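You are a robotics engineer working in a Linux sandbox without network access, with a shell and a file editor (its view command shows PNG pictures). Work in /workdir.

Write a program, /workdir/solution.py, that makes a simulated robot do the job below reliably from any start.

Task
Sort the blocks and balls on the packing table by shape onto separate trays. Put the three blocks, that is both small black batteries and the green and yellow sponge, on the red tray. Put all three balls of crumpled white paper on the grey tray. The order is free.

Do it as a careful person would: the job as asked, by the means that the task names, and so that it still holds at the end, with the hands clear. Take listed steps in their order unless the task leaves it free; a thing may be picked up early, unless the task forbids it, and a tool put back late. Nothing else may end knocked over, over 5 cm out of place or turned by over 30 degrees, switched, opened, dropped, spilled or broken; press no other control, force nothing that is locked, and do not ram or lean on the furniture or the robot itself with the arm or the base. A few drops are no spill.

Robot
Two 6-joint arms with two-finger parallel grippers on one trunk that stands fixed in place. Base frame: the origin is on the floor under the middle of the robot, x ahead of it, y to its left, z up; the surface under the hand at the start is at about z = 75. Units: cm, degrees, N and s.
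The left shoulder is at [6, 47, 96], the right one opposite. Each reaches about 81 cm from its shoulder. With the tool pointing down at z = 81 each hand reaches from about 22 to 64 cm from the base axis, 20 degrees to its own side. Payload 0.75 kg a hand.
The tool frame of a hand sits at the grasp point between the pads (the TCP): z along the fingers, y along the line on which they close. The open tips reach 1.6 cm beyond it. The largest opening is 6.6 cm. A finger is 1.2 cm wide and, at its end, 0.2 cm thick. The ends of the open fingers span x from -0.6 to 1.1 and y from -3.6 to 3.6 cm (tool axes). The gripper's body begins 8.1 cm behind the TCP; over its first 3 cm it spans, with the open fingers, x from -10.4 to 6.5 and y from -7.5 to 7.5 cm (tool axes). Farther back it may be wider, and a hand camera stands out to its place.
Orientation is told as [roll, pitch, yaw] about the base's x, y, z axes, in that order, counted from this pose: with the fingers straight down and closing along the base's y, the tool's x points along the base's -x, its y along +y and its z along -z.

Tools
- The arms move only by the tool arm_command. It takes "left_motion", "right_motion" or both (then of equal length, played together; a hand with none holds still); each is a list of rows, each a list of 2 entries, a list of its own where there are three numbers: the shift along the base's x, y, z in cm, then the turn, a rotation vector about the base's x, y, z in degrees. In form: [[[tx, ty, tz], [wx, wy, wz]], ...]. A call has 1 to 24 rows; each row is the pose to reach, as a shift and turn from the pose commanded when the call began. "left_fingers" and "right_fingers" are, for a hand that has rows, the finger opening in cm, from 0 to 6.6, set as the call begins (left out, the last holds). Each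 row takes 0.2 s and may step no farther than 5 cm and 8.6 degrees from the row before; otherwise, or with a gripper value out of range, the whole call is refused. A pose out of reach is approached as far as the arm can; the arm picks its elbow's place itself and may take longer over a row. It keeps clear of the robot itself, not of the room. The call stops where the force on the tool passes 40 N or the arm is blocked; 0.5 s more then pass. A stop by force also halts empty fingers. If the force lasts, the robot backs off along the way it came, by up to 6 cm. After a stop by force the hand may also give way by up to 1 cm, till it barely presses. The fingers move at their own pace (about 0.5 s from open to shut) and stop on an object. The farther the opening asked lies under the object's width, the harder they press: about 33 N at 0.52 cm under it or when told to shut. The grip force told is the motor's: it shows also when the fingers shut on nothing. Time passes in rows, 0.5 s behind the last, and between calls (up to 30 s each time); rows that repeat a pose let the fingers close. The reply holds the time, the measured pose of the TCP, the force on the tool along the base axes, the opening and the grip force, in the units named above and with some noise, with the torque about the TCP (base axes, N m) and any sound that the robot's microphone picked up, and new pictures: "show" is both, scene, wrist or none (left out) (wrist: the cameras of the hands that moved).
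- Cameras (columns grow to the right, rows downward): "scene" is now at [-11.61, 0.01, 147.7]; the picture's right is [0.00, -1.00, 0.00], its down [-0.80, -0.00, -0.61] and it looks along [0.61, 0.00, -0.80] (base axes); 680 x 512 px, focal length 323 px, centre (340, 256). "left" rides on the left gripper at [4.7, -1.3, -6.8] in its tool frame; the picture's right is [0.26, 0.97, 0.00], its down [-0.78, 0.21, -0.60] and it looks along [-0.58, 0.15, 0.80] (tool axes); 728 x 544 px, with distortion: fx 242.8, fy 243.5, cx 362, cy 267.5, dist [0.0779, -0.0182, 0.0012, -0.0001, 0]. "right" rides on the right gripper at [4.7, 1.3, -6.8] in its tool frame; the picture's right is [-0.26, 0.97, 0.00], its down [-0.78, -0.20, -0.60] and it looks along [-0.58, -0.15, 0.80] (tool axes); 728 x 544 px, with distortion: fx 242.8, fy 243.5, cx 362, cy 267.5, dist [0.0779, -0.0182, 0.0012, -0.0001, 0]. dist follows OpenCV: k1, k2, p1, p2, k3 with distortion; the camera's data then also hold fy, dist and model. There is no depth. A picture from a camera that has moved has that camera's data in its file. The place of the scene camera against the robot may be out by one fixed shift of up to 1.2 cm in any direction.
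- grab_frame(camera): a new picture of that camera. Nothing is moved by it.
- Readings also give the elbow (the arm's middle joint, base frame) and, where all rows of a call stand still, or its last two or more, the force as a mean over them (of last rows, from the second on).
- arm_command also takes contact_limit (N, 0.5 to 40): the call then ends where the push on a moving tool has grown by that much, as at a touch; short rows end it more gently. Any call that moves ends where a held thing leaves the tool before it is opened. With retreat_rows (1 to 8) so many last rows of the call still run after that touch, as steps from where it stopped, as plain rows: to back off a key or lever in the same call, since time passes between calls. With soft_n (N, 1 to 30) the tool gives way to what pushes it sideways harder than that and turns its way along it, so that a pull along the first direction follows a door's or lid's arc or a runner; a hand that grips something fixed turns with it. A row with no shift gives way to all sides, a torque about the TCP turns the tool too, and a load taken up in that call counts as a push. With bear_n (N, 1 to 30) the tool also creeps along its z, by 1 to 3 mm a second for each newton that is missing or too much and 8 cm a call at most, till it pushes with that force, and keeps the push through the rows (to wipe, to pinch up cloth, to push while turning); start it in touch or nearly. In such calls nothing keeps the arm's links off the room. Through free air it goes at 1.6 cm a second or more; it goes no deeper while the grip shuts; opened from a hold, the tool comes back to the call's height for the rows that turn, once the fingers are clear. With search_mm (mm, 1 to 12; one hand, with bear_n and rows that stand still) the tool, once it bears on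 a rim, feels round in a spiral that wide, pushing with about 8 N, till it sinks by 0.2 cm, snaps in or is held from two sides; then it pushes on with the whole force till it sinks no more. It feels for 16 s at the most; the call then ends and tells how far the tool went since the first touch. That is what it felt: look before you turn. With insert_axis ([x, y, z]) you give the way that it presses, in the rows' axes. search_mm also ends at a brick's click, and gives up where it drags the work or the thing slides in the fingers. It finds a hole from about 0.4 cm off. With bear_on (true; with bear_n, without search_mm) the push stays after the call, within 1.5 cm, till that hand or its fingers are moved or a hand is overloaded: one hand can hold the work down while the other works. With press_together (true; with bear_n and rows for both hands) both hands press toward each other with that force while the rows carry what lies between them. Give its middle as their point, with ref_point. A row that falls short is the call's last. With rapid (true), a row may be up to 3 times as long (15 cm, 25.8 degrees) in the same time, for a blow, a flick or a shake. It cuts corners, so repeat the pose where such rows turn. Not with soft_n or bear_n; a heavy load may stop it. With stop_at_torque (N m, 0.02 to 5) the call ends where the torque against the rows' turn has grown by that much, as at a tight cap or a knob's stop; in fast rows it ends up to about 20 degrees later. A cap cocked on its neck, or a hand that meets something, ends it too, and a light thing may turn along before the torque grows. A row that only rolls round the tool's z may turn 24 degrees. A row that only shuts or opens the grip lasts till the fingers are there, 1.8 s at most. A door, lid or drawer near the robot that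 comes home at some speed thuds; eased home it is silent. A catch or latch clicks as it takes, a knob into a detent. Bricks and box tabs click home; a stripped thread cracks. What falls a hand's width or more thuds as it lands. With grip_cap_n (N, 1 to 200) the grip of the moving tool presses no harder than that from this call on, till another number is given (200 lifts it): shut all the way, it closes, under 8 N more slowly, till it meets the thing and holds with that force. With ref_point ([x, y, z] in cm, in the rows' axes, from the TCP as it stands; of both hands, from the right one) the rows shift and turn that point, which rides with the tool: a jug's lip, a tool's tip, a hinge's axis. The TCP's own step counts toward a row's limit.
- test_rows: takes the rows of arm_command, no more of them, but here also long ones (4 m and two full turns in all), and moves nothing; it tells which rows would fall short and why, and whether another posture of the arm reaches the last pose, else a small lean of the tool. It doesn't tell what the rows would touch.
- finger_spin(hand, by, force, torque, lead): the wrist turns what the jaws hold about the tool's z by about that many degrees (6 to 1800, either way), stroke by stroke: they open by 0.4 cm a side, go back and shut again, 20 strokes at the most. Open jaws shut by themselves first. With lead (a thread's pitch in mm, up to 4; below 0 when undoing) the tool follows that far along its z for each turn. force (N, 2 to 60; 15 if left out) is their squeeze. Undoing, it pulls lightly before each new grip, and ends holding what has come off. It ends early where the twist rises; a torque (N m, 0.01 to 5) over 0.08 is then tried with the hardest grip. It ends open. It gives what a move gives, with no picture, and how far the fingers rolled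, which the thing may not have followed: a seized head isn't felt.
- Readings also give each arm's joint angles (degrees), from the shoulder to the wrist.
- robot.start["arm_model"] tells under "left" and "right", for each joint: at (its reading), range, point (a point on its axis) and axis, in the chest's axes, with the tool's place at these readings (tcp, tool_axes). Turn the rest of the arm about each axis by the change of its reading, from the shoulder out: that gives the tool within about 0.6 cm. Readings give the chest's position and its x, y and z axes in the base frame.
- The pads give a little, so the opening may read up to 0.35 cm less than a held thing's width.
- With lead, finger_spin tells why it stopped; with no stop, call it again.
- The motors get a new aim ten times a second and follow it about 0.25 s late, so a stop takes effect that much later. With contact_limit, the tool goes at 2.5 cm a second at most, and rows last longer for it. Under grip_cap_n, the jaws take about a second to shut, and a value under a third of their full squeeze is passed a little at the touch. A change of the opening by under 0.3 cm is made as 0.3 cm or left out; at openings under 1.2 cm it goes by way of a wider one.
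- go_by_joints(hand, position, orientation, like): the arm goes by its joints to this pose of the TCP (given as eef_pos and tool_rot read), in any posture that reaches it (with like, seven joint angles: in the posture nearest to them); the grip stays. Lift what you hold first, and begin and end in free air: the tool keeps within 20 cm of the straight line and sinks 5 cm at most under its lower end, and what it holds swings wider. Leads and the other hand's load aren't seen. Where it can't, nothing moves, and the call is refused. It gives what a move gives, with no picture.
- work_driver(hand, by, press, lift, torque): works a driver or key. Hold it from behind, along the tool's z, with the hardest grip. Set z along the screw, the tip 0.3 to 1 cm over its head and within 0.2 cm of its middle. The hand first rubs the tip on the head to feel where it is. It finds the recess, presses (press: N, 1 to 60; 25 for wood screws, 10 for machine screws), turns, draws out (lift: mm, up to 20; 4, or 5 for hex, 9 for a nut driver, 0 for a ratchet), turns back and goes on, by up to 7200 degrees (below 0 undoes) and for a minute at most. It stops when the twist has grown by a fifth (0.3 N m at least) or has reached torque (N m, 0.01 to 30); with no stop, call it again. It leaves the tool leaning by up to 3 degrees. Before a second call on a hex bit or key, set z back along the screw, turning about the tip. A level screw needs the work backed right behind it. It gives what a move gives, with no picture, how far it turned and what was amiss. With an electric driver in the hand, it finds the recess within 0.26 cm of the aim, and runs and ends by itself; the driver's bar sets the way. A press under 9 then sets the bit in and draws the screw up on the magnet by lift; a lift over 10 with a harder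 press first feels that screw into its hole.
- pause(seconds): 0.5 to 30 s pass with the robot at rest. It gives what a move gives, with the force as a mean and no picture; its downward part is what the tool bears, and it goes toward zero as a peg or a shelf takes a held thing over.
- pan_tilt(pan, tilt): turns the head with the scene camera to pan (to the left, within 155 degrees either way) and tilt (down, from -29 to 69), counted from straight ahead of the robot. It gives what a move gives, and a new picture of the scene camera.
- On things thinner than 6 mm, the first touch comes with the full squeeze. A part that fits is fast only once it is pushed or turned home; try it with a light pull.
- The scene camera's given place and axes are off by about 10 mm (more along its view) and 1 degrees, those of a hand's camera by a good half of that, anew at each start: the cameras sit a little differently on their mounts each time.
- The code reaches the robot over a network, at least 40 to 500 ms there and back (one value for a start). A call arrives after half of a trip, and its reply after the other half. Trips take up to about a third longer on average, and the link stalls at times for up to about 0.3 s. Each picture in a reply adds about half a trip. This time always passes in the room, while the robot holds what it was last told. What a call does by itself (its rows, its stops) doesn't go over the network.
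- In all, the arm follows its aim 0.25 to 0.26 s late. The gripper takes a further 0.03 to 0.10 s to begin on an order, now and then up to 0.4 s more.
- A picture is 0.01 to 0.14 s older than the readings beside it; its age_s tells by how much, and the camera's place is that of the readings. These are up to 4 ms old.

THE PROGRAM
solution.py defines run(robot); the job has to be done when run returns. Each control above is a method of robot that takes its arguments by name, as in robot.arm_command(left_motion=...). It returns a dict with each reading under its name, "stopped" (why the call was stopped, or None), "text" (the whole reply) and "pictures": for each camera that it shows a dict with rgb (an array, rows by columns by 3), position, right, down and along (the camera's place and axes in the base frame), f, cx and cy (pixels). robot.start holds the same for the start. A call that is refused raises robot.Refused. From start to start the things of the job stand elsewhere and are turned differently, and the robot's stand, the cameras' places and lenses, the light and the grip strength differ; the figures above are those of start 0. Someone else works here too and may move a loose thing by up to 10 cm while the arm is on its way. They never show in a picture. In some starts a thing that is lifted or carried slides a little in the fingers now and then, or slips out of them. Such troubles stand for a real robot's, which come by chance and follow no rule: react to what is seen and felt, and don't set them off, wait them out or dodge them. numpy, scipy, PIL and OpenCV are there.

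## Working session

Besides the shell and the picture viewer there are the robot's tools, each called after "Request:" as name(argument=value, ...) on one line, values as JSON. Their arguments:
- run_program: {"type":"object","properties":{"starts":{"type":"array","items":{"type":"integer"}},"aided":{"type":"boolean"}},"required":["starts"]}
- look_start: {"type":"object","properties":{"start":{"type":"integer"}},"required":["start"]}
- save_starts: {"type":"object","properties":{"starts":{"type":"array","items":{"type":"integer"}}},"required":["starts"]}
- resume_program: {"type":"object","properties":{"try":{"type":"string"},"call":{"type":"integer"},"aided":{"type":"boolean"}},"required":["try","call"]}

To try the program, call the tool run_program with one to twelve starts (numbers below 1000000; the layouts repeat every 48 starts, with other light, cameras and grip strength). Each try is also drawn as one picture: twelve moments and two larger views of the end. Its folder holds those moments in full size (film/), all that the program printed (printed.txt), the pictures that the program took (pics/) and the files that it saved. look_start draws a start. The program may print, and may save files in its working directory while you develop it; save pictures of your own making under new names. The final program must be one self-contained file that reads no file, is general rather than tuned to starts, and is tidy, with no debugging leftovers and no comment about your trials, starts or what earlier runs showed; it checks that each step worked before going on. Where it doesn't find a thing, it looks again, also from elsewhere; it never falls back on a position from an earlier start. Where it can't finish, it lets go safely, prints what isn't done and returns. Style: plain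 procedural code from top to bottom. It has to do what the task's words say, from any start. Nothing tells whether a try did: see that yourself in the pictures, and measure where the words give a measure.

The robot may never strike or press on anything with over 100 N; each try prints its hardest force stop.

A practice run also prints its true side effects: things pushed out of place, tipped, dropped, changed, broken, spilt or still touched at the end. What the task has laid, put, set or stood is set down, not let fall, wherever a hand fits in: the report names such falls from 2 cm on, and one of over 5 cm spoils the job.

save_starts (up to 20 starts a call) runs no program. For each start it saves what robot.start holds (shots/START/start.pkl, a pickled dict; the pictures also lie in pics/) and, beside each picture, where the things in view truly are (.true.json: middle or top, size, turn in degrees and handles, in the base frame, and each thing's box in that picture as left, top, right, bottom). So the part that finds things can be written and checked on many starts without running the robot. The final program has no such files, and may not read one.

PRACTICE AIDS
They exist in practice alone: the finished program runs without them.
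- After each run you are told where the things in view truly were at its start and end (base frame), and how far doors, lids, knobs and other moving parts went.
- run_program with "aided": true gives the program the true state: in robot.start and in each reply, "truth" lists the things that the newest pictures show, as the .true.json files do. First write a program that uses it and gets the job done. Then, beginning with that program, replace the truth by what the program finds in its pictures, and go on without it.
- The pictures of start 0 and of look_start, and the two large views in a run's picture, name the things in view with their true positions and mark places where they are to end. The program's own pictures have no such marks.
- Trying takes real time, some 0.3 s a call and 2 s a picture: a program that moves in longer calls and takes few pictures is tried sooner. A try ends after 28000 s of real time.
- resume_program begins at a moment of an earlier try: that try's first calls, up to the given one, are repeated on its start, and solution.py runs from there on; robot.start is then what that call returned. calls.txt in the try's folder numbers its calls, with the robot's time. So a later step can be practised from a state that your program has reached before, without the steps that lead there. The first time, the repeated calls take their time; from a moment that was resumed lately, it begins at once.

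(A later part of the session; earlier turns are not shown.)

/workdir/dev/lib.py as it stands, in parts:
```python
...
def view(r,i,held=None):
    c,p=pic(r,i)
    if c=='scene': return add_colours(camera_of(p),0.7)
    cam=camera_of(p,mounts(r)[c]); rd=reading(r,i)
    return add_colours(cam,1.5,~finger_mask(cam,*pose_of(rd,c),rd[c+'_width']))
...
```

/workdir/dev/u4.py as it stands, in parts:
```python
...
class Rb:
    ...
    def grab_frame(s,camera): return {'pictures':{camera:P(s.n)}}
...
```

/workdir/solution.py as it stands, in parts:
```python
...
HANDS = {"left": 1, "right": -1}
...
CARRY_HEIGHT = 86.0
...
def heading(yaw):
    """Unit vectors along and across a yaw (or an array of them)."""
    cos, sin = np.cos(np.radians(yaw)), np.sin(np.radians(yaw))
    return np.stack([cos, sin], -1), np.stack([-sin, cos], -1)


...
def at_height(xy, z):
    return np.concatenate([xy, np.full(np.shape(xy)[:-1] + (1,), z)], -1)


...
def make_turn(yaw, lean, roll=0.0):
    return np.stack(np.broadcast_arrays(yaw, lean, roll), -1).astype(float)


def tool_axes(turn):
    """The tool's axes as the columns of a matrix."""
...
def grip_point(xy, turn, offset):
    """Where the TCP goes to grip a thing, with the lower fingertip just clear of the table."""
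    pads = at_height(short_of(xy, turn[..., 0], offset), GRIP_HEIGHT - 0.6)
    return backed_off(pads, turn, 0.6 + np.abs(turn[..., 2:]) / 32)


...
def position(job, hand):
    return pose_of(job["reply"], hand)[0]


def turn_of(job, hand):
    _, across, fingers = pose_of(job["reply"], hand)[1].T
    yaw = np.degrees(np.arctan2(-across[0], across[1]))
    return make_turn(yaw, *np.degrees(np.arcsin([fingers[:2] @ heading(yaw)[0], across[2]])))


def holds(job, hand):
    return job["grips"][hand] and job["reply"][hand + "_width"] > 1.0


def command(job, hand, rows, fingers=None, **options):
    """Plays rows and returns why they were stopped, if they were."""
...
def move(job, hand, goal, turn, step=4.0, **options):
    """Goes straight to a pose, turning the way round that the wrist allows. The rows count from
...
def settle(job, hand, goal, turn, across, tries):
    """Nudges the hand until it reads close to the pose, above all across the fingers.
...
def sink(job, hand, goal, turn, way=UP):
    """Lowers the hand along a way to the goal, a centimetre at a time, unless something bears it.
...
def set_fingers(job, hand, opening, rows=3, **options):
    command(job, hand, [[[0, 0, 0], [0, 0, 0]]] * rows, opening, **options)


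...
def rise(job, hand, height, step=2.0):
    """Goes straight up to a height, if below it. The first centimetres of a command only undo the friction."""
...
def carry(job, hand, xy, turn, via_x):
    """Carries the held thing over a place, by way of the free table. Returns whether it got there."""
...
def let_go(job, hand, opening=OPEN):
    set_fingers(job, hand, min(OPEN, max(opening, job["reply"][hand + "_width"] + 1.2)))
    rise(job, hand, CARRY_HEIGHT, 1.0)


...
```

Request:
resume_program(try="055_start1049", call=227)

```text
start 1049: the program ran to its end; ended at 402 s after 11 calls; force stops 0; side effects: none; picture: runs/060_start1049/film.png
truly, at the start (base frame, cm): printer battery middle [36.8, -12.7, 76.5], turned -137.0 degrees; red tray top [60.0, -15.0, 75.3], turned -90.0 degrees; printer battery middle [23.9, 1.6, 76.5], turned 165.0 degrees; sponge middle [36.1, -40.6, 76.6]; crumpled wrapper middle [35.2, 12.9, 77.0], turned -91.0 degrees; grey tray top [58.0, 6.5, 75.4], turned -90.0 degrees; paper ball middle [27.3, -12.2, 77.2], turned 62.0 degrees; paper ball middle [39.1, 29.5, 77.2], turned -88.0 degrees; green pass sticker middle [50.0, 20.1, 75.1], turned -90.0 degrees; green pass sticker middle [55.0, 20.5, 75.1], turned -80.0 degrees; sticker sheet middle [55.0, 20.5, 75.0], turned -86.0 degrees; grey tray middle [58.0, 6.5, 76.5], turned -90.0 degrees; green pass sticker middle [60.0, 20.8, 75.1], turned -70.0 degrees; mailer box left flap middle [60.7, -30.4, 80.8], turned to 180.1 degrees (shut 0.0, open 180.0); parcel scale middle [59.5, 41.5, 75.9], turned -90.0 degrees; red tray middle [60.0, -15.0, 77.5], turned -90.0 degrees
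truly, at the end (base frame, cm): printer battery middle [49.3, -10.5, 76.9], turned 89.0 degrees; red tray top [59.8, -15.1, 75.3], turned -90.0 degrees; printer battery middle [49.5, -17.6, 76.9], turned 177.0 degrees; sponge middle [58.4, -17.8, 77.0]; crumpled wrapper middle [54.3, 3.5, 77.4], turned -11.0 degrees; grey tray top [58.0, 6.5, 75.4], turned -90.0 degrees; paper ball middle [27.3, -12.2, 77.2], turned 62.0 degrees; paper ball middle [52.7, 10.8, 77.7], turned -142.0 degrees; red tray middle [59.8, -15.1, 77.5], turned -90.0 degrees; grey tray middle [58.0, 6.5, 76.5], turned -90.0 degrees; mailer box right flap middle [61.7, -57.4, 82.6], turned to 152.0 degrees (shut 0.0, open 180.0); mailer box left flap middle [60.7, -30.4, 80.8], turned to 180.1 degrees (shut 0.0, open 180.0); green pass sticker middle [50.0, 20.1, 75.1], turned -90.0 degrees; short wrapped lamp middle [59.3, -42.3, 77.4], turned -88.0 degrees; long wrapped lamp middle [61.1, -46.5, 77.4], turned -88.0 degrees; long wrapped lamp middle [61.8, -51.2, 77.4], turned -88.0 degrees
truly, parts that move: mailer box left flap turns from 0 (shut) to 180 (open) degrees: 180.1 at the start, 180.1 to 180.1 on the way, 180.1 at the end; mailer box right flap turns from 0 (shut) to 180 (open) degrees: 152 at the start, 152 to 152 on the way, 152 at the end; mailer box lid turns from 0 (shut) to 180 (open) degrees: 180.4 at the start, 180.4 to 180.4 on the way, 180.4 at the end
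[ 27.69 -10.11  77.43] [-94.  16.   0.] 6.58
[ 27.68 -10.14  77.2 ] [-9.3, 23.1, 5.6]
[ 27.75 -10.24  77.16] [-4.8, 11.8, 5.2]
[ 27.79 -10.35  77.08] [0.2, 1.2, 5.6]
[ 27.77 -10.33  76.76] [-0.7, 3.4, 4.6]
[ 27.77 -10.35  76.49] [-5.2, 12.9, 6.5]
[ 27.77 -10.37  76.5 ] [-4.7, 12.2, 10.0]
[ 27.78 -10.38  76.5 ] [-2.9, 12.2, 13.1]
[ 27.78 -10.4   76.5 ] [-5.2, 17.0, 17.1]
[ 27.77 -10.41  76.5 ] [-0.7, 8.6, 19.0]
```

```bash
cd /workdir && cat > dev/x14.py <<'E'


def run(robot):
    hand = "left"
    job = {"robot": robot, "reply": robot.start, "grips": dict.fromkeys(HANDS, True)}
    goal, turn = np.array([61.9, 10.1, 85.3]), turn_of(job, hand)
    start = position(job, hand)
    for i in range(1, 7):
        stopped = move(job, hand, start + (goal - start) * i / 6, turn, 2.0)
        print(job["reply"]["clock"], position(job, hand), job["reply"]["left_width"], job["reply"]["left_grasp_force"], stopped)
        robot.grab_frame(camera=hand)
        if stopped:
            break
E
cat old10/solution.py dev/x14.py > solution.py
```

```text
(no output)
```

Request:
resume_program(try="055_start1049", call=231)

```text
start 1049: the program ran to its end; ended at 412 s after 10 calls; force stops 0; side effects: paper ball was dropped, not set down; paper ball was let fall 9 cm into its place; picture: runs/061_start1049/film.png
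truly, at the start (base frame, cm): printer battery middle [36.8, -12.7, 76.5], turned -137.0 degrees; red tray top [60.0, -15.0, 75.3], turned -90.0 degrees; printer battery middle [23.9, 1.6, 76.5], turned 165.0 degrees; sponge middle [36.1, -40.6, 76.6]; crumpled wrapper middle [35.2, 12.9, 77.0], turned -91.0 degrees; grey tray top [58.0, 6.5, 75.4], turned -90.0 degrees; paper ball middle [27.3, -12.2, 77.2], turned 62.0 degrees; paper ball middle [39.1, 29.5, 77.2], turned -88.0 degrees; green pass sticker middle [50.0, 20.1, 75.1], turned -90.0 degrees; green pass sticker middle [55.0, 20.5, 75.1], turned -80.0 degrees; sticker sheet middle [55.0, 20.5, 75.0], turned -86.0 degrees; grey tray middle [58.0, 6.5, 76.5], turned -90.0 degrees; green pass sticker middle [60.0, 20.8, 75.1], turned -70.0 degrees; mailer box left flap middle [60.7, -30.4, 80.8], turned to 180.1 degrees (shut 0.0, open 180.0); parcel scale middle [59.5, 41.5, 75.9], turned -90.0 degrees; red tray middle [60.0, -15.0, 77.5], turned -90.0 degrees
truly, at the end (base frame, cm): printer battery middle [49.3, -10.5, 76.9], turned 89.0 degrees; red tray top [59.8, -15.1, 75.3], turned -90.0 degrees; printer battery middle [49.5, -17.6, 76.9], turned 177.0 degrees; sponge middle [58.4, -17.8, 77.0]; crumpled wrapper middle [54.3, 3.5, 77.4], turned -11.0 degrees; grey tray top [58.0, 6.5, 75.4], turned -90.0 degrees; paper ball middle [65.1, -0.2, 77.7], turned 40.0 degrees; paper ball middle [52.7, 10.8, 77.7], turned -142.0 degrees; grey tray middle [58.0, 6.5, 76.5], turned -90.0 degrees; green pass sticker middle [55.0, 20.5, 75.1], turned -80.0 degrees; sticker sheet middle [55.0, 20.5, 75.0], turned -86.0 degrees; green pass sticker middle [60.0, 20.8, 75.1], turned -70.0 degrees; green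 pass sticker middle [50.0, 20.1, 75.1], turned -90.0 degrees; marker pen middle [71.0, 22.0, 75.9], turned -70.0 degrees; red tray middle [59.8, -15.1, 77.5], turned -90.0 degrees; packing card middle [83.0, 27.0, 75.1], turned -2.0 degrees
truly, parts that move: mailer box left flap turns from 0 (shut) to 180 (open) degrees: 180.1 at the start, 180.1 to 180.1 on the way, 180.1 at the end; mailer box right flap turns from 0 (shut) to 180 (open) degrees: 152 at the start, 152 to 152 on the way, 152 at the end
402.4 [42.49  9.77 88.56] 3.7 8.1 None
404.4 [46.62  9.3  86.83] 3.7 7.8 None
406.2 [50.29  9.38 86.46] 3.7 7.9 None
408.0 [54.11  9.71 86.21] 3.7 8.2 None
411.1 [58.04  9.96 85.61] 1.14 0.1 stopped in row 2 (left hand): the held thing left the tool; the commanded pose is now the measured one
```

```bash
cd /workdir && cp old10/solution.py solution.py; python3 - <<'E'
import cv2,glob,numpy as np
fs=sorted(glob.glob('runs/060_start1049/pics/*_left.png'))[-2:]+sorted(glob.glob('runs/061_start1049/pics/*_left.png'))
print(fs)
im=[cv2.imread(f)[130:400,200:530] for f in fs]
im=[np.clip(255*(i/255.)**0.7,0,255).astype(np.uint8) for i in im]
while len(im)<8: im.append(im[0]*0)
cv2.imwrite('/tmp/a.png',np.vstack([np.hstack(im[:4]),np.hstack(im[4:8])]))
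E
```

```text
['runs/060_start1049/pics/266_left.png', 'runs/060_start1049/pics/277_left.png', 'runs/061_start1049/pics/272_left.png', 'runs/061_start1049/pics/274_left.png', 'runs/061_start1049/pics/276_left.png', 'runs/061_start1049/pics/278_left.png', 'runs/061_start1049/pics/280_left.png']
```

View /tmp/a.png

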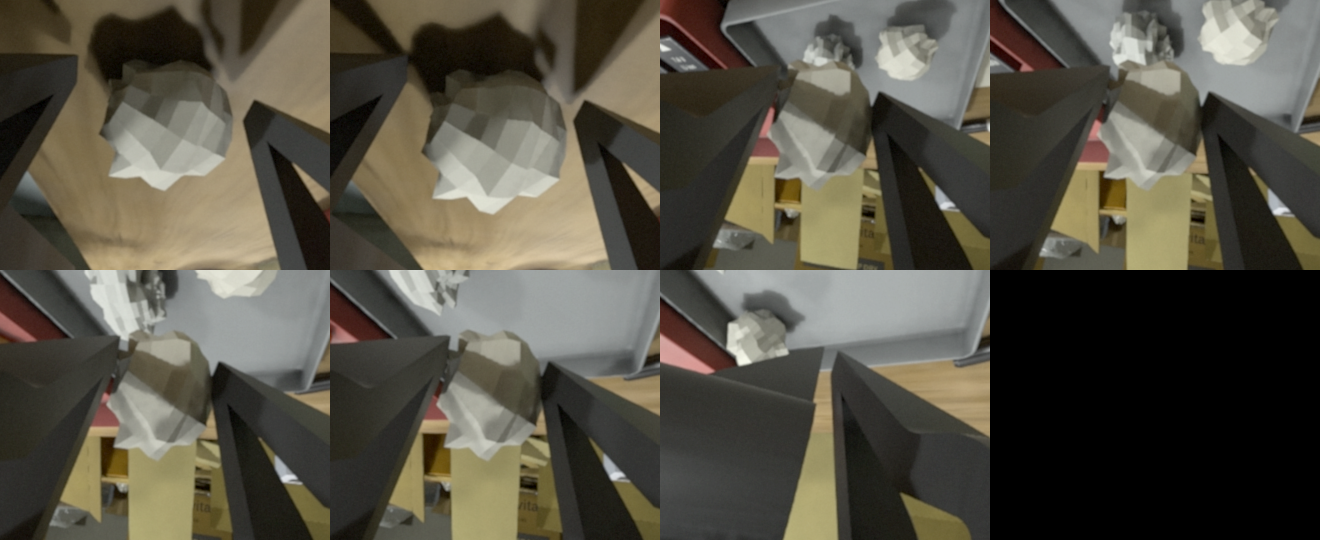

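```bash
cd /workdir && cat > dev/x15.py <<'E'


def run(robot):
    hand = "left"
    job = {"robot": robot, "reply": robot.start, "grips": dict.fromkeys(HANDS, False)}
    here, turn = position(job, hand), turn_of(job, hand)
    sink(job, hand, at_height(here[:2], 77.5 - DEEPER), turn)
    set_fingers(job, hand, 0.0, 6, grip_cap_n=FORCE)
    def say(t): print(t, job["reply"]["clock"], position(job, hand), job["reply"]["left_width"], job["reply"]["left_grasp_force"], job["reply"]["stopped"])
    say("grip")
    rise(job, hand, CARRY_HEIGHT, 1.5); say("lift")
    robot.grab_frame(camera=hand)
    put = make_turn(-31.0, 31.0)
    print(carry(job, hand, np.array([61.9, 10.1]), put, 39.0)); say("carry")
    robot.grab_frame(camera=hand)
    if holds(job, hand):
        sink(job, hand, np.array([61.9, 10.1, 77.95 - DEEPER]), put); say("sink")
        robot.grab_frame(camera=hand)
        let_go(job, hand)
E
(cat old10/solution.py; echo "DEEPER, FORCE = 0.6, 10"; cat dev/x15.py) > solution.py
```

```text
(no output)
```

Request:
resume_program(try="055_start1049", call=227)

```text
start 1049: the program ran to its end; ended at 426 s after 21 calls; force stops 0; side effects: none; picture: runs/062_start1049/film.png
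truly, at the start (base frame, cm): printer battery middle [36.8, -12.7, 76.5], turned -137.0 degrees; red tray top [60.0, -15.0, 75.3], turned -90.0 degrees; printer battery middle [23.9, 1.6, 76.5], turned 165.0 degrees; sponge middle [36.1, -40.6, 76.6]; crumpled wrapper middle [35.2, 12.9, 77.0], turned -91.0 degrees; grey tray top [58.0, 6.5, 75.4], turned -90.0 degrees; paper ball middle [27.3, -12.2, 77.2], turned 62.0 degrees; paper ball middle [39.1, 29.5, 77.2], turned -88.0 degrees; green pass sticker middle [50.0, 20.1, 75.1], turned -90.0 degrees; green pass sticker middle [55.0, 20.5, 75.1], turned -80.0 degrees; sticker sheet middle [55.0, 20.5, 75.0], turned -86.0 degrees; grey tray middle [58.0, 6.5, 76.5], turned -90.0 degrees; green pass sticker middle [60.0, 20.8, 75.1], turned -70.0 degrees; mailer box left flap middle [60.7, -30.4, 80.8], turned to 180.1 degrees (shut 0.0, open 180.0); parcel scale middle [59.5, 41.5, 75.9], turned -90.0 degrees; red tray middle [60.0, -15.0, 77.5], turned -90.0 degrees
truly, at the end (base frame, cm): printer battery middle [49.3, -10.5, 76.9], turned 89.0 degrees; red tray top [59.8, -15.1, 75.3], turned -90.0 degrees; printer battery middle [49.5, -17.6, 76.9], turned 177.0 degrees; sponge middle [58.4, -17.8, 77.0]; crumpled wrapper middle [54.3, 3.5, 77.4], turned -11.0 degrees; grey tray top [58.0, 6.5, 75.4], turned -90.0 degrees; paper ball middle [63.6, 8.1, 77.7], turned 126.0 degrees; paper ball middle [52.7, 10.8, 77.7], turned -142.0 degrees; grey tray middle [58.0, 6.5, 76.5], turned -90.0 degrees; green pass sticker middle [60.0, 20.8, 75.1], turned -70.0 degrees; green pass sticker middle [55.0, 20.5, 75.1], turned -80.0 degrees; sticker sheet middle [55.0, 20.5, 75.0], turned -86.0 degrees; marker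 pen middle [71.0, 22.0, 75.9], turned -70.0 degrees; green pass sticker middle [50.0, 20.1, 75.1], turned -90.0 degrees; red tray middle [59.8, -15.1, 77.5], turned -90.0 degrees; packing card middle [83.0, 27.0, 75.1], turned -2.0 degrees
truly, parts that move: mailer box left flap turns from 0 (shut) to 180 (open) degrees: 180.1 at the start, 180.1 to 180.1 on the way, 180.1 at the end; mailer box right flap turns from 0 (shut) to 180 (open) degrees: 152 at the start, 152 to 152 on the way, 152 at the end
grip 396.1 [ 27.82 -10.27  77.15] 4.07 6.9 None
lift 399.5 [ 27.59 -10.04  86.09] 3.72 7.6 None
True
carry 406.1 [61.69 10.1  86.06] 3.71 7.5 None
sink 419.6 [62.02  9.75 78.  ] 3.71 7.7 None
```

```bash
cd /workdir && (cat old10/solution.py; echo "DEEPER, FORCE = 0.0, 20"; cat dev/x15.py) > solution.py
```

```text
(no output)
```

Request:
resume_program(try="055_start1049", call=227)

```text
start 1049: the program ran to its end; ended at 425 s after 20 calls; force stops 0; side effects: none; picture: runs/063_start1049/film.png
truly, at the start (base frame, cm): printer battery middle [36.8, -12.7, 76.5], turned -137.0 degrees; red tray top [60.0, -15.0, 75.3], turned -90.0 degrees; printer battery middle [23.9, 1.6, 76.5], turned 165.0 degrees; sponge middle [36.1, -40.6, 76.6]; crumpled wrapper middle [35.2, 12.9, 77.0], turned -91.0 degrees; grey tray top [58.0, 6.5, 75.4], turned -90.0 degrees; paper ball middle [27.3, -12.2, 77.2], turned 62.0 degrees; paper ball middle [39.1, 29.5, 77.2], turned -88.0 degrees; green pass sticker middle [50.0, 20.1, 75.1], turned -90.0 degrees; green pass sticker middle [55.0, 20.5, 75.1], turned -80.0 degrees; sticker sheet middle [55.0, 20.5, 75.0], turned -86.0 degrees; grey tray middle [58.0, 6.5, 76.5], turned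 -90.0 degrees; green pass sticker middle [60.0, 20.8, 75.1], turned -70.0 degrees; mailer box left flap middle [60.7, -30.4, 80.8], turned to 180.1 degrees (shut 0.0, open 180.0); parcel scale middle [59.5, 41.5, 75.9], turned -90.0 degrees; red tray middle [60.0, -15.0, 77.5], turned -90.0 degrees
truly, at the end (base frame, cm): printer battery middle [49.3, -10.5, 76.9], turned 89.0 degrees; red tray top [59.8, -15.1, 75.3], turned -90.0 degrees; printer battery middle [49.5, -17.6, 76.9], turned 177.0 degrees; sponge middle [58.4, -17.8, 77.0]; crumpled wrapper middle [54.3, 3.5, 77.4], turned -11.0 degrees; grey tray top [58.0, 6.5, 75.4], turned -90.0 degrees; paper ball middle [63.8, 8.5, 77.7], turned 105.0 degrees; paper ball middle [52.7, 10.8, 77.7], turned -142.0 degrees; grey tray middle [58.0, 6.5, 76.5], turned -90.0 degrees; green pass sticker middle [60.0, 20.8, 75.1], turned -70.0 degrees; green pass sticker middle [55.0, 20.5, 75.1], turned -80.0 degrees; sticker sheet middle [55.0, 20.5, 75.0], turned -86.0 degrees; marker pen middle [71.0, 22.0, 75.9], turned -70.0 degrees; green pass sticker middle [50.0, 20.1, 75.1], turned -90.0 degrees; red tray middle [59.8, -15.1, 77.5], turned -90.0 degrees; packing card middle [83.0, 27.0, 75.1], turned -2.0 degrees
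truly, parts that move: mailer box left flap turns from 0 (shut) to 180 (open) degrees: 180.1 at the start, 180.1 to 180.1 on the way, 180.1 at the end; mailer box right flap turns from 0 (shut) to 180 (open) degrees: 152 at the start, 152 to 152 on the way, 152 at the end
grip 394.2 [ 27.8  -10.26  77.46] 3.34 14.0 None
lift 397.7 [27.63 -9.91 86.09] 2.92 17.9 None
True
carry 404.4 [61.73 10.35 86.03] 2.92 18.3 None
sink 418.0 [61.71 10.3  77.4 ] 2.92 18.4 None
```

```bash
cd /workdir && (cat old10/solution.py; echo "DEEPER, FORCE = 0.0, 10"; cat dev/x15.py) > solution.py
```

```text
(no output)
```

Request:
resume_program(try="055_start1049", call=227)

```text
start 1049: the program ran to its end; ended at 403 s after 6 calls; force stops 0; side effects: paper ball was dropped, not set down; paper ball was let fall 10 cm into its place; picture: runs/064_start1049/film.png
truly, at the start (base frame, cm): printer battery middle [36.8, -12.7, 76.5], turned -137.0 degrees; red tray top [60.0, -15.0, 75.3], turned -90.0 degrees; printer battery middle [23.9, 1.6, 76.5], turned 165.0 degrees; sponge middle [36.1, -40.6, 76.6]; crumpled wrapper middle [35.2, 12.9, 77.0], turned -91.0 degrees; grey tray top [58.0, 6.5, 75.4], turned -90.0 degrees; paper ball middle [27.3, -12.2, 77.2], turned 62.0 degrees; paper ball middle [39.1, 29.5, 77.2], turned -88.0 degrees; green pass sticker middle [50.0, 20.1, 75.1], turned -90.0 degrees; green pass sticker middle [55.0, 20.5, 75.1], turned -80.0 degrees; sticker sheet middle [55.0, 20.5, 75.0], turned -86.0 degrees; grey tray middle [58.0, 6.5, 76.5], turned -90.0 degrees; green pass sticker middle [60.0, 20.8, 75.1], turned -70.0 degrees; mailer box left flap middle [60.7, -30.4, 80.8], turned to 180.1 degrees (shut 0.0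, open 180.0); parcel scale middle [59.5, 41.5, 75.9], turned -90.0 degrees; red tray middle [60.0, -15.0, 77.5], turned -90.0 degrees
truly, at the end (base frame, cm): printer battery middle [49.3, -10.5, 76.9], turned 89.0 degrees; red tray top [59.8, -15.1, 75.3], turned -90.0 degrees; printer battery middle [49.5, -17.6, 76.9], turned 177.0 degrees; sponge middle [58.4, -17.8, 77.0]; crumpled wrapper middle [54.3, 3.5, 77.4], turned -11.0 degrees; grey tray top [58.0, 6.5, 75.4], turned -90.0 degrees; paper ball middle [32.4, -6.0, 77.2], turned 30.0 degrees; paper ball middle [52.7, 10.8, 77.7], turned -142.0 degrees; grey tray middle [58.0, 6.5, 76.5], turned -90.0 degrees; green pass sticker middle [50.0, 20.1, 75.1], turned -90.0 degrees; sticker sheet middle [55.0, 20.5, 75.0], turned -86.0 degrees; red tray middle [59.8, -15.1, 77.5], turned -90.0 degrees; mailer box right flap middle [61.7, -57.4, 82.6], turned to 152.0 degrees (shut 0.0, open 180.0); short wrapped lamp middle [59.3, -42.3, 77.4], turned -88.0 degrees; long wrapped lamp middle [61.1, -46.5, 77.4], turned -88.0 degrees; long wrapped lamp middle [61.8, -51.2, 77.4], turned -88.0 degrees
truly, parts that move: mailer box left flap turns from 0 (shut) to 180 (open) degrees: 180.1 at the start, 180.1 to 180.1 on the way, 180.1 at the end; mailer box right flap turns from 0 (shut) to 180 (open) degrees: 152 at the start, 152 to 152 on the way, 152 at the end
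grip 394.9 [ 27.81 -10.25  77.47] 4.07 7.0 None
lift 398.3 [27.65 -9.88 86.04] 3.7 7.6 None
False
carry 402.2 [34.61  2.11 87.54] 0.5 0.1 stopped in row 7 (left hand): the held thing left the tool; the commanded pose is now the measured one
```

```bash
cd /workdir && cp old10/solution.py solution.py
```

```text
(no output)
```

```bash
cd /workdir && cat > dev/x16.py <<'E'


def run(robot):
    hand = "left"
    job = {"robot": robot, "reply": robot.start, "grips": dict.fromkeys(HANDS, False)}
    here, turn = position(job, hand), turn_of(job, hand)
    here = here + AHEAD * at_height(heading(turn[0])[0], 0.0)
    if AHEAD:
        move(job, hand, here, turn, 0.5); settle(job, hand, here, turn, 0.25, 2)
    sink(job, hand, at_height(here[:2], 77.5 - DEEPER), turn)
    set_fingers(job, hand, 0.0, 6, grip_cap_n=FORCE)
    print(DEEPER, FORCE, AHEAD, position(job, hand), end=" ")
    rise(job, hand, CARRY_HEIGHT, 1.5)
    widths = []
    for leg in range(16):
        widths.append(job["reply"]["left_width"])
        if not holds(job, hand):
            break
        move(job, hand, *((np.array([39.0, 20.0, 85.0]), make_turn(-31.0, 31.0)) if leg % 2 == 0 else (np.array([28.0, -5.0, 85.0]), turn)), 3.0)
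    print(widths)
E
(cat old10/solution.py; echo "DEEPER, FORCE, AHEAD = 0.55, 10, 0"; cat dev/x16.py) > solution.py
```

```text
(no output)
```

Request:
resume_program(try="055_start1049", call=227)

```text
start 1049: the program ran to its end; ended at 447 s after 20 calls; force stops 0; side effects: paper ball is still touched; picture: runs/065_start1049/film.png
truly, at the start (base frame, cm): printer battery middle [36.8, -12.7, 76.5], turned -137.0 degrees; red tray top [60.0, -15.0, 75.3], turned -90.0 degrees; printer battery middle [23.9, 1.6, 76.5], turned 165.0 degrees; sponge middle [36.1, -40.6, 76.6]; crumpled wrapper middle [35.2, 12.9, 77.0], turned -91.0 degrees; grey tray top [58.0, 6.5, 75.4], turned -90.0 degrees; paper ball middle [27.3, -12.2, 77.2], turned 62.0 degrees; paper ball middle [39.1, 29.5, 77.2], turned -88.0 degrees; green pass sticker middle [50.0, 20.1, 75.1], turned -90.0 degrees; green pass sticker middle [55.0, 20.5, 75.1], turned -80.0 degrees; sticker sheet middle [55.0, 20.5, 75.0], turned -86.0 degrees; grey tray middle [58.0, 6.5, 76.5], turned -90.0 degrees; green pass sticker middle [60.0, 20.8, 75.1], turned -70.0 degrees; mailer box left flap middle [60.7, -30.4, 80.8], turned to 180.1 degrees (shut 0.0, open 180.0); parcel scale middle [59.5, 41.5, 75.9], turned -90.0 degrees; red tray middle [60.0, -15.0, 77.5], turned -90.0 degrees
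truly, at the end (base frame, cm): printer battery middle [49.3, -10.5, 76.9], turned 89.0 degrees; red tray top [59.8, -15.1, 75.3], turned -90.0 degrees; printer battery middle [49.5, -17.6, 76.9], turned 177.0 degrees; sponge middle [58.4, -17.8, 77.0]; paper ball middle [27.8, -7.7, 85.5], turned 32.0 degrees; grey tray middle [58.0, 6.5, 76.5], turned -90.0 degrees; red tray middle [59.8, -15.1, 77.5], turned -90.0 degrees; mailer box right flap middle [61.7, -57.4, 82.6], turned to 152.0 degrees (shut 0.0, open 180.0); sticker sheet middle [55.0, 20.5, 75.0], turned -86.0 degrees; short wrapped lamp middle [59.3, -42.3, 77.4], turned -88.0 degrees; long wrapped lamp middle [61.1, -46.5, 77.4], turned -88.0 degrees; long wrapped lamp middle [61.8, -51.2, 77.4], turned -88.0 degrees; mailer box middle [60.9, -44.2, 78.0], turned -88.0 degrees; mailer box left flap middle [60.7, -30.4, 80.8], turned to 180.1 degrees (shut 0.0, open 180.0); long wrapped lamp middle [60.6, -37.3, 77.4], turned -89.0 degrees
truly, parts that move: mailer box left flap turns from 0 (shut) to 180 (open) degrees: 180.1 at the start, 180.1 to 180.1 on the way, 180.1 at the end; mailer box right flap turns from 0 (shut) to 180 (open) degrees: 152 at the start, 152 to 152 on the way, 152 at the end
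0.55 10 0 [ 27.8  -10.31  77.13] [3.62, 3.55, 3.55, 3.53, 3.49, 3.49, 3.49, 3.49, 3.49, 3.49, 3.01, 2.93, 2.93, 2.92, 2.93, 2.93]
```

```bash
cd /workdir && (cat old10/solution.py; echo "DEEPER, FORCE, AHEAD = 0.0, 15, 0"; cat dev/x16.py) > solution.py
```

```text
(no output)
```

Request:
resume_program(try="055_start1049", call=227)

```text
start 1049: the program ran to its end; ended at 407 s after 6 calls; force stops 0; side effects: paper ball was dropped, not set down; paper ball was let fall 7 cm into its place; picture: runs/066_start1049/film.png
truly, at the start (base frame, cm): printer battery middle [36.8, -12.7, 76.5], turned -137.0 degrees; red tray top [60.0, -15.0, 75.3], turned -90.0 degrees; printer battery middle [23.9, 1.6, 76.5], turned 165.0 degrees; sponge middle [36.1, -40.6, 76.6]; crumpled wrapper middle [35.2, 12.9, 77.0], turned -91.0 degrees; grey tray top [58.0, 6.5, 75.4], turned -90.0 degrees; paper ball middle [27.3, -12.2, 77.2], turned 62.0 degrees; paper ball middle [39.1, 29.5, 77.2], turned -88.0 degrees; green pass sticker middle [50.0, 20.1, 75.1], turned -90.0 degrees; green pass sticker middle [55.0, 20.5, 75.1], turned -80.0 degrees; sticker sheet middle [55.0, 20.5, 75.0], turned -86.0 degrees; grey tray middle [58.0, 6.5, 76.5], turned -90.0 degrees; green pass sticker middle [60.0, 20.8, 75.1], turned -70.0 degrees; mailer box left flap middle [60.7, -30.4, 80.8], turned to 180.1 degrees (shut 0.0, open 180.0); parcel scale middle [59.5, 41.5, 75.9], turned -90.0 degrees; red tray middle [60.0, -15.0, 77.5], turned -90.0 degrees
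truly, at the end (base frame, cm): printer battery middle [49.3, -10.5, 76.9], turned 89.0 degrees; red tray top [59.8, -15.1, 75.3], turned -90.0 degrees; printer battery middle [49.5, -17.6, 76.9], turned 177.0 degrees; sponge middle [58.4, -17.8, 77.0]; paper ball middle [25.9, -10.3, 77.4], turned 59.0 degrees; paper ball middle [52.7, 10.8, 77.7], turned -142.0 degrees; grey tray middle [58.0, 6.5, 76.5], turned -90.0 degrees; sticker sheet middle [55.0, 20.5, 75.0], turned -86.0 degrees; green pass sticker middle [60.0, 20.8, 75.1], turned -70.0 degrees; red tray middle [59.8, -15.1, 77.5], turned -90.0 degrees; mailer box right flap middle [61.7, -57.4, 82.6], turned to 152.0 degrees (shut 0.0, open 180.0); short wrapped lamp middle [59.3, -42.3, 77.4], turned -88.0 degrees; long wrapped lamp middle [61.1, -46.5, 77.4], turned -88.0 degrees; long wrapped lamp middle [61.8, -51.2, 77.4], turned -88.0 degrees; mailer box middle [60.9, -44.2, 78.0], turned -88.0 degrees; long wrapped lamp middle [60.6, -37.3, 77.4], turned -89.0 degrees
truly, parts that move: mailer box left flap turns from 0 (shut) to 180 (open) degrees: 180.1 at the start, 180.1 to 180.1 on the way, 180.1 at the end; mailer box right flap turns from 0 (shut) to 180 (open) degrees: 152 at the start, 152 to 152 on the way, 152 at the end
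0.0 15 0 [ 27.81 -10.26  77.47] [3.38, 3.06, 3.06, 0.0]
```

```bash
cd /workdir && (cat old10/solution.py; echo "DEEPER, FORCE, AHEAD = 0.55, 15, 0"; cat dev/x16.py) > solution.py
```

```text
(no output)
```

Request:
resume_program(try="055_start1049", call=227)

```text
start 1049: the program ran to its end; ended at 445 s after 20 calls; force stops 0; side effects: paper ball is still touched; picture: runs/067_start1049/film.png
truly, at the start (base frame, cm): printer battery middle [36.8, -12.7, 76.5], turned -137.0 degrees; red tray top [60.0, -15.0, 75.3], turned -90.0 degrees; printer battery middle [23.9, 1.6, 76.5], turned 165.0 degrees; sponge middle [36.1, -40.6, 76.6]; crumpled wrapper middle [35.2, 12.9, 77.0], turned -91.0 degrees; grey tray top [58.0, 6.5, 75.4], turned -90.0 degrees; paper ball middle [27.3, -12.2, 77.2], turned 62.0 degrees; paper ball middle [39.1, 29.5, 77.2], turned -88.0 degrees; green pass sticker middle [50.0, 20.1, 75.1], turned -90.0 degrees; green pass sticker middle [55.0, 20.5, 75.1], turned -80.0 degrees; sticker sheet middle [55.0, 20.5, 75.0], turned -86.0 degrees; grey tray middle [58.0, 6.5, 76.5], turned -90.0 degrees; green pass sticker middle [60.0, 20.8, 75.1], turned -70.0 degrees; mailer box left flap middle [60.7, -30.4, 80.8], turned to 180.1 degrees (shut 0.0, open 180.0); parcel scale middle [59.5, 41.5, 75.9], turned -90.0 degrees; red tray middle [60.0, -15.0, 77.5], turned -90.0 degrees
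truly, at the end (base frame, cm): printer battery middle [49.3, -10.5, 76.9], turned 89.0 degrees; red tray top [59.8, -15.1, 75.3], turned -90.0 degrees; printer battery middle [49.5, -17.6, 76.9], turned 177.0 degrees; sponge middle [58.4, -17.8, 77.0]; paper ball middle [27.9, -7.1, 85.7], turned 39.0 degrees; grey tray middle [58.0, 6.5, 76.5], turned -90.0 degrees; red tray middle [59.8, -15.1, 77.5], turned -90.0 degrees; mailer box right flap middle [61.7, -57.4, 82.6], turned to 152.0 degrees (shut 0.0, open 180.0); short wrapped lamp middle [59.3, -42.3, 77.4], turned -88.0 degrees; sticker sheet middle [55.0, 20.5, 75.0], turned -86.0 degrees; long wrapped lamp middle [61.1, -46.5, 77.4], turned -88.0 degrees; long wrapped lamp middle [61.8, -51.2, 77.4], turned -88.0 degrees; mailer box middle [60.9, -44.2, 78.0], turned -88.0 degrees; long wrapped lamp middle [60.6, -37.3, 77.4], turned -89.0 degrees; mailer box left flap middle [60.7, -30.4, 80.8], turned to 180.1 degrees (shut 0.0, open 180.0)
truly, parts that move: mailer box left flap turns from 0 (shut) to 180 (open) degrees: 180.1 at the start, 180.1 to 180.1 on the way, 180.1 at the end; mailer box right flap turns from 0 (shut) to 180 (open) degrees: 152 at the start, 152 to 152 on the way, 152 at the end
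0.55 15 0 [ 27.8  -10.29  77.11] [3.46, 3.46, 3.46, 3.46, 3.29, 3.29, 3.29, 3.29, 3.29, 3.29, 3.29, 2.92, 2.92, 2.92, 2.92, 2.92]
```

```bash
cd /workdir && (cat old10/solution.py; echo "DEEPER, FORCE, AHEAD = 0.0, 10, 0"; cat dev/x16.py) > solution.py
```

```text
(no output)
```

Request:
resume_program(try="055_start1049", call=227)

```text
start 1049: the program ran to its end; ended at 405 s after 5 calls; force stops 0; side effects: paper ball was dropped, not set down; paper ball was let fall 10 cm into its place; picture: runs/068_start1049/film.png
truly, at the start (base frame, cm): printer battery middle [36.8, -12.7, 76.5], turned -137.0 degrees; red tray top [60.0, -15.0, 75.3], turned -90.0 degrees; printer battery middle [23.9, 1.6, 76.5], turned 165.0 degrees; sponge middle [36.1, -40.6, 76.6]; crumpled wrapper middle [35.2, 12.9, 77.0], turned -91.0 degrees; grey tray top [58.0, 6.5, 75.4], turned -90.0 degrees; paper ball middle [27.3, -12.2, 77.2], turned 62.0 degrees; paper ball middle [39.1, 29.5, 77.2], turned -88.0 degrees; green pass sticker middle [50.0, 20.1, 75.1], turned -90.0 degrees; green pass sticker middle [55.0, 20.5, 75.1], turned -80.0 degrees; sticker sheet middle [55.0, 20.5, 75.0], turned -86.0 degrees; grey tray middle [58.0, 6.5, 76.5], turned -90.0 degrees; green pass sticker middle [60.0, 20.8, 75.1], turned -70.0 degrees; mailer box left flap middle [60.7, -30.4, 80.8], turned to 180.1 degrees (shut 0.0, open 180.0); parcel scale middle [59.5, 41.5, 75.9], turned -90.0 degrees; red tray middle [60.0, -15.0, 77.5], turned -90.0 degrees
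truly, at the end (base frame, cm): printer battery middle [49.3, -10.5, 76.9], turned 89.0 degrees; red tray top [59.8, -15.1, 75.3], turned -90.0 degrees; printer battery middle [49.5, -17.6, 76.9], turned 177.0 degrees; sponge middle [58.4, -17.8, 77.0]; paper ball middle [40.0, 11.3, 77.2], turned 92.0 degrees; grey tray middle [58.0, 6.5, 76.5], turned -90.0 degrees; red tray middle [59.8, -15.1, 77.5], turned -90.0 degrees; mailer box right flap middle [61.7, -57.4, 82.6], turned to 152.0 degrees (shut 0.0, open 180.0); short wrapped lamp middle [59.3, -42.3, 77.4], turned -88.0 degrees; sticker sheet middle [55.0, 20.5, 75.0], turned -86.0 degrees; long wrapped lamp middle [61.1, -46.5, 77.4], turned -88.0 degrees; long wrapped lamp middle [61.8, -51.2, 77.4], turned -88.0 degrees; mailer box middle [60.9, -44.2, 78.0], turned -88.0 degrees; long wrapped lamp middle [60.6, -37.3, 77.4], turned -89.0 degrees; mailer box left flap middle [60.7, -30.4, 80.8], turned to 180.1 degrees (shut 0.0, open 180.0); green pass sticker middle [60.0, 20.8, 75.1], turned -70.0 degrees
truly, parts that move: mailer box left flap turns from 0 (shut) to 180 (open) degrees: 180.1 at the start, 180.1 to 180.1 on the way, 180.1 at the end; mailer box right flap turns from 0 (shut) to 180 (open) degrees: 152 at the start, 152 to 152 on the way, 152 at the end
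0.0 10 0 [ 27.81 -10.25  77.47] [3.7, 1.7, 0.0]
```

```bash
cd /workdir && cp old10/solution.py solution.py
```

```text
(no output)
```

```bash
cd /workdir && cat > dev/x17.py <<'E'


def come_down(job, hand, thing, turn):
    tcp, slant = grip_point(thing["at"], turn, 0), -tool_axes(turn)[:, 2]
    settle(job, hand, tcp + slant * (position(job, hand)[2] - 0.3 - tcp[2]) / slant[2], turn, 0.25, 4)
    if sink(job, hand, tcp, turn, slant) >= 0.9:
        return None
    for i in range(12):
        command(job, hand, [[[0, 0, -0.4], [0, 0, 0]]])
        if job["reply"][hand + "_wrist_force"][2] > 13:
            break
    print("PROBE", thing["kind"][:4], hand[0], turn[1:].round().astype(int), round(tcp[2] - position(job, hand)[2], 2), end="; ")
    rise(job, hand, tcp[2] + 3, 1.0)
    sink(job, hand, tcp - 0.4 * slant, turn, slant)
    return thing


_plan = plan
def plan(view):
    return _plan({**view, "todo": [t for t in view["todo"] if t["kind"] != "sponge"], "fixed": view["fixed"] + [t for t in view["todo"] if t["kind"] == "sponge"]})
E
cat old10/solution.py dev/x17.py > solution.py
```

```text
(no output)
```

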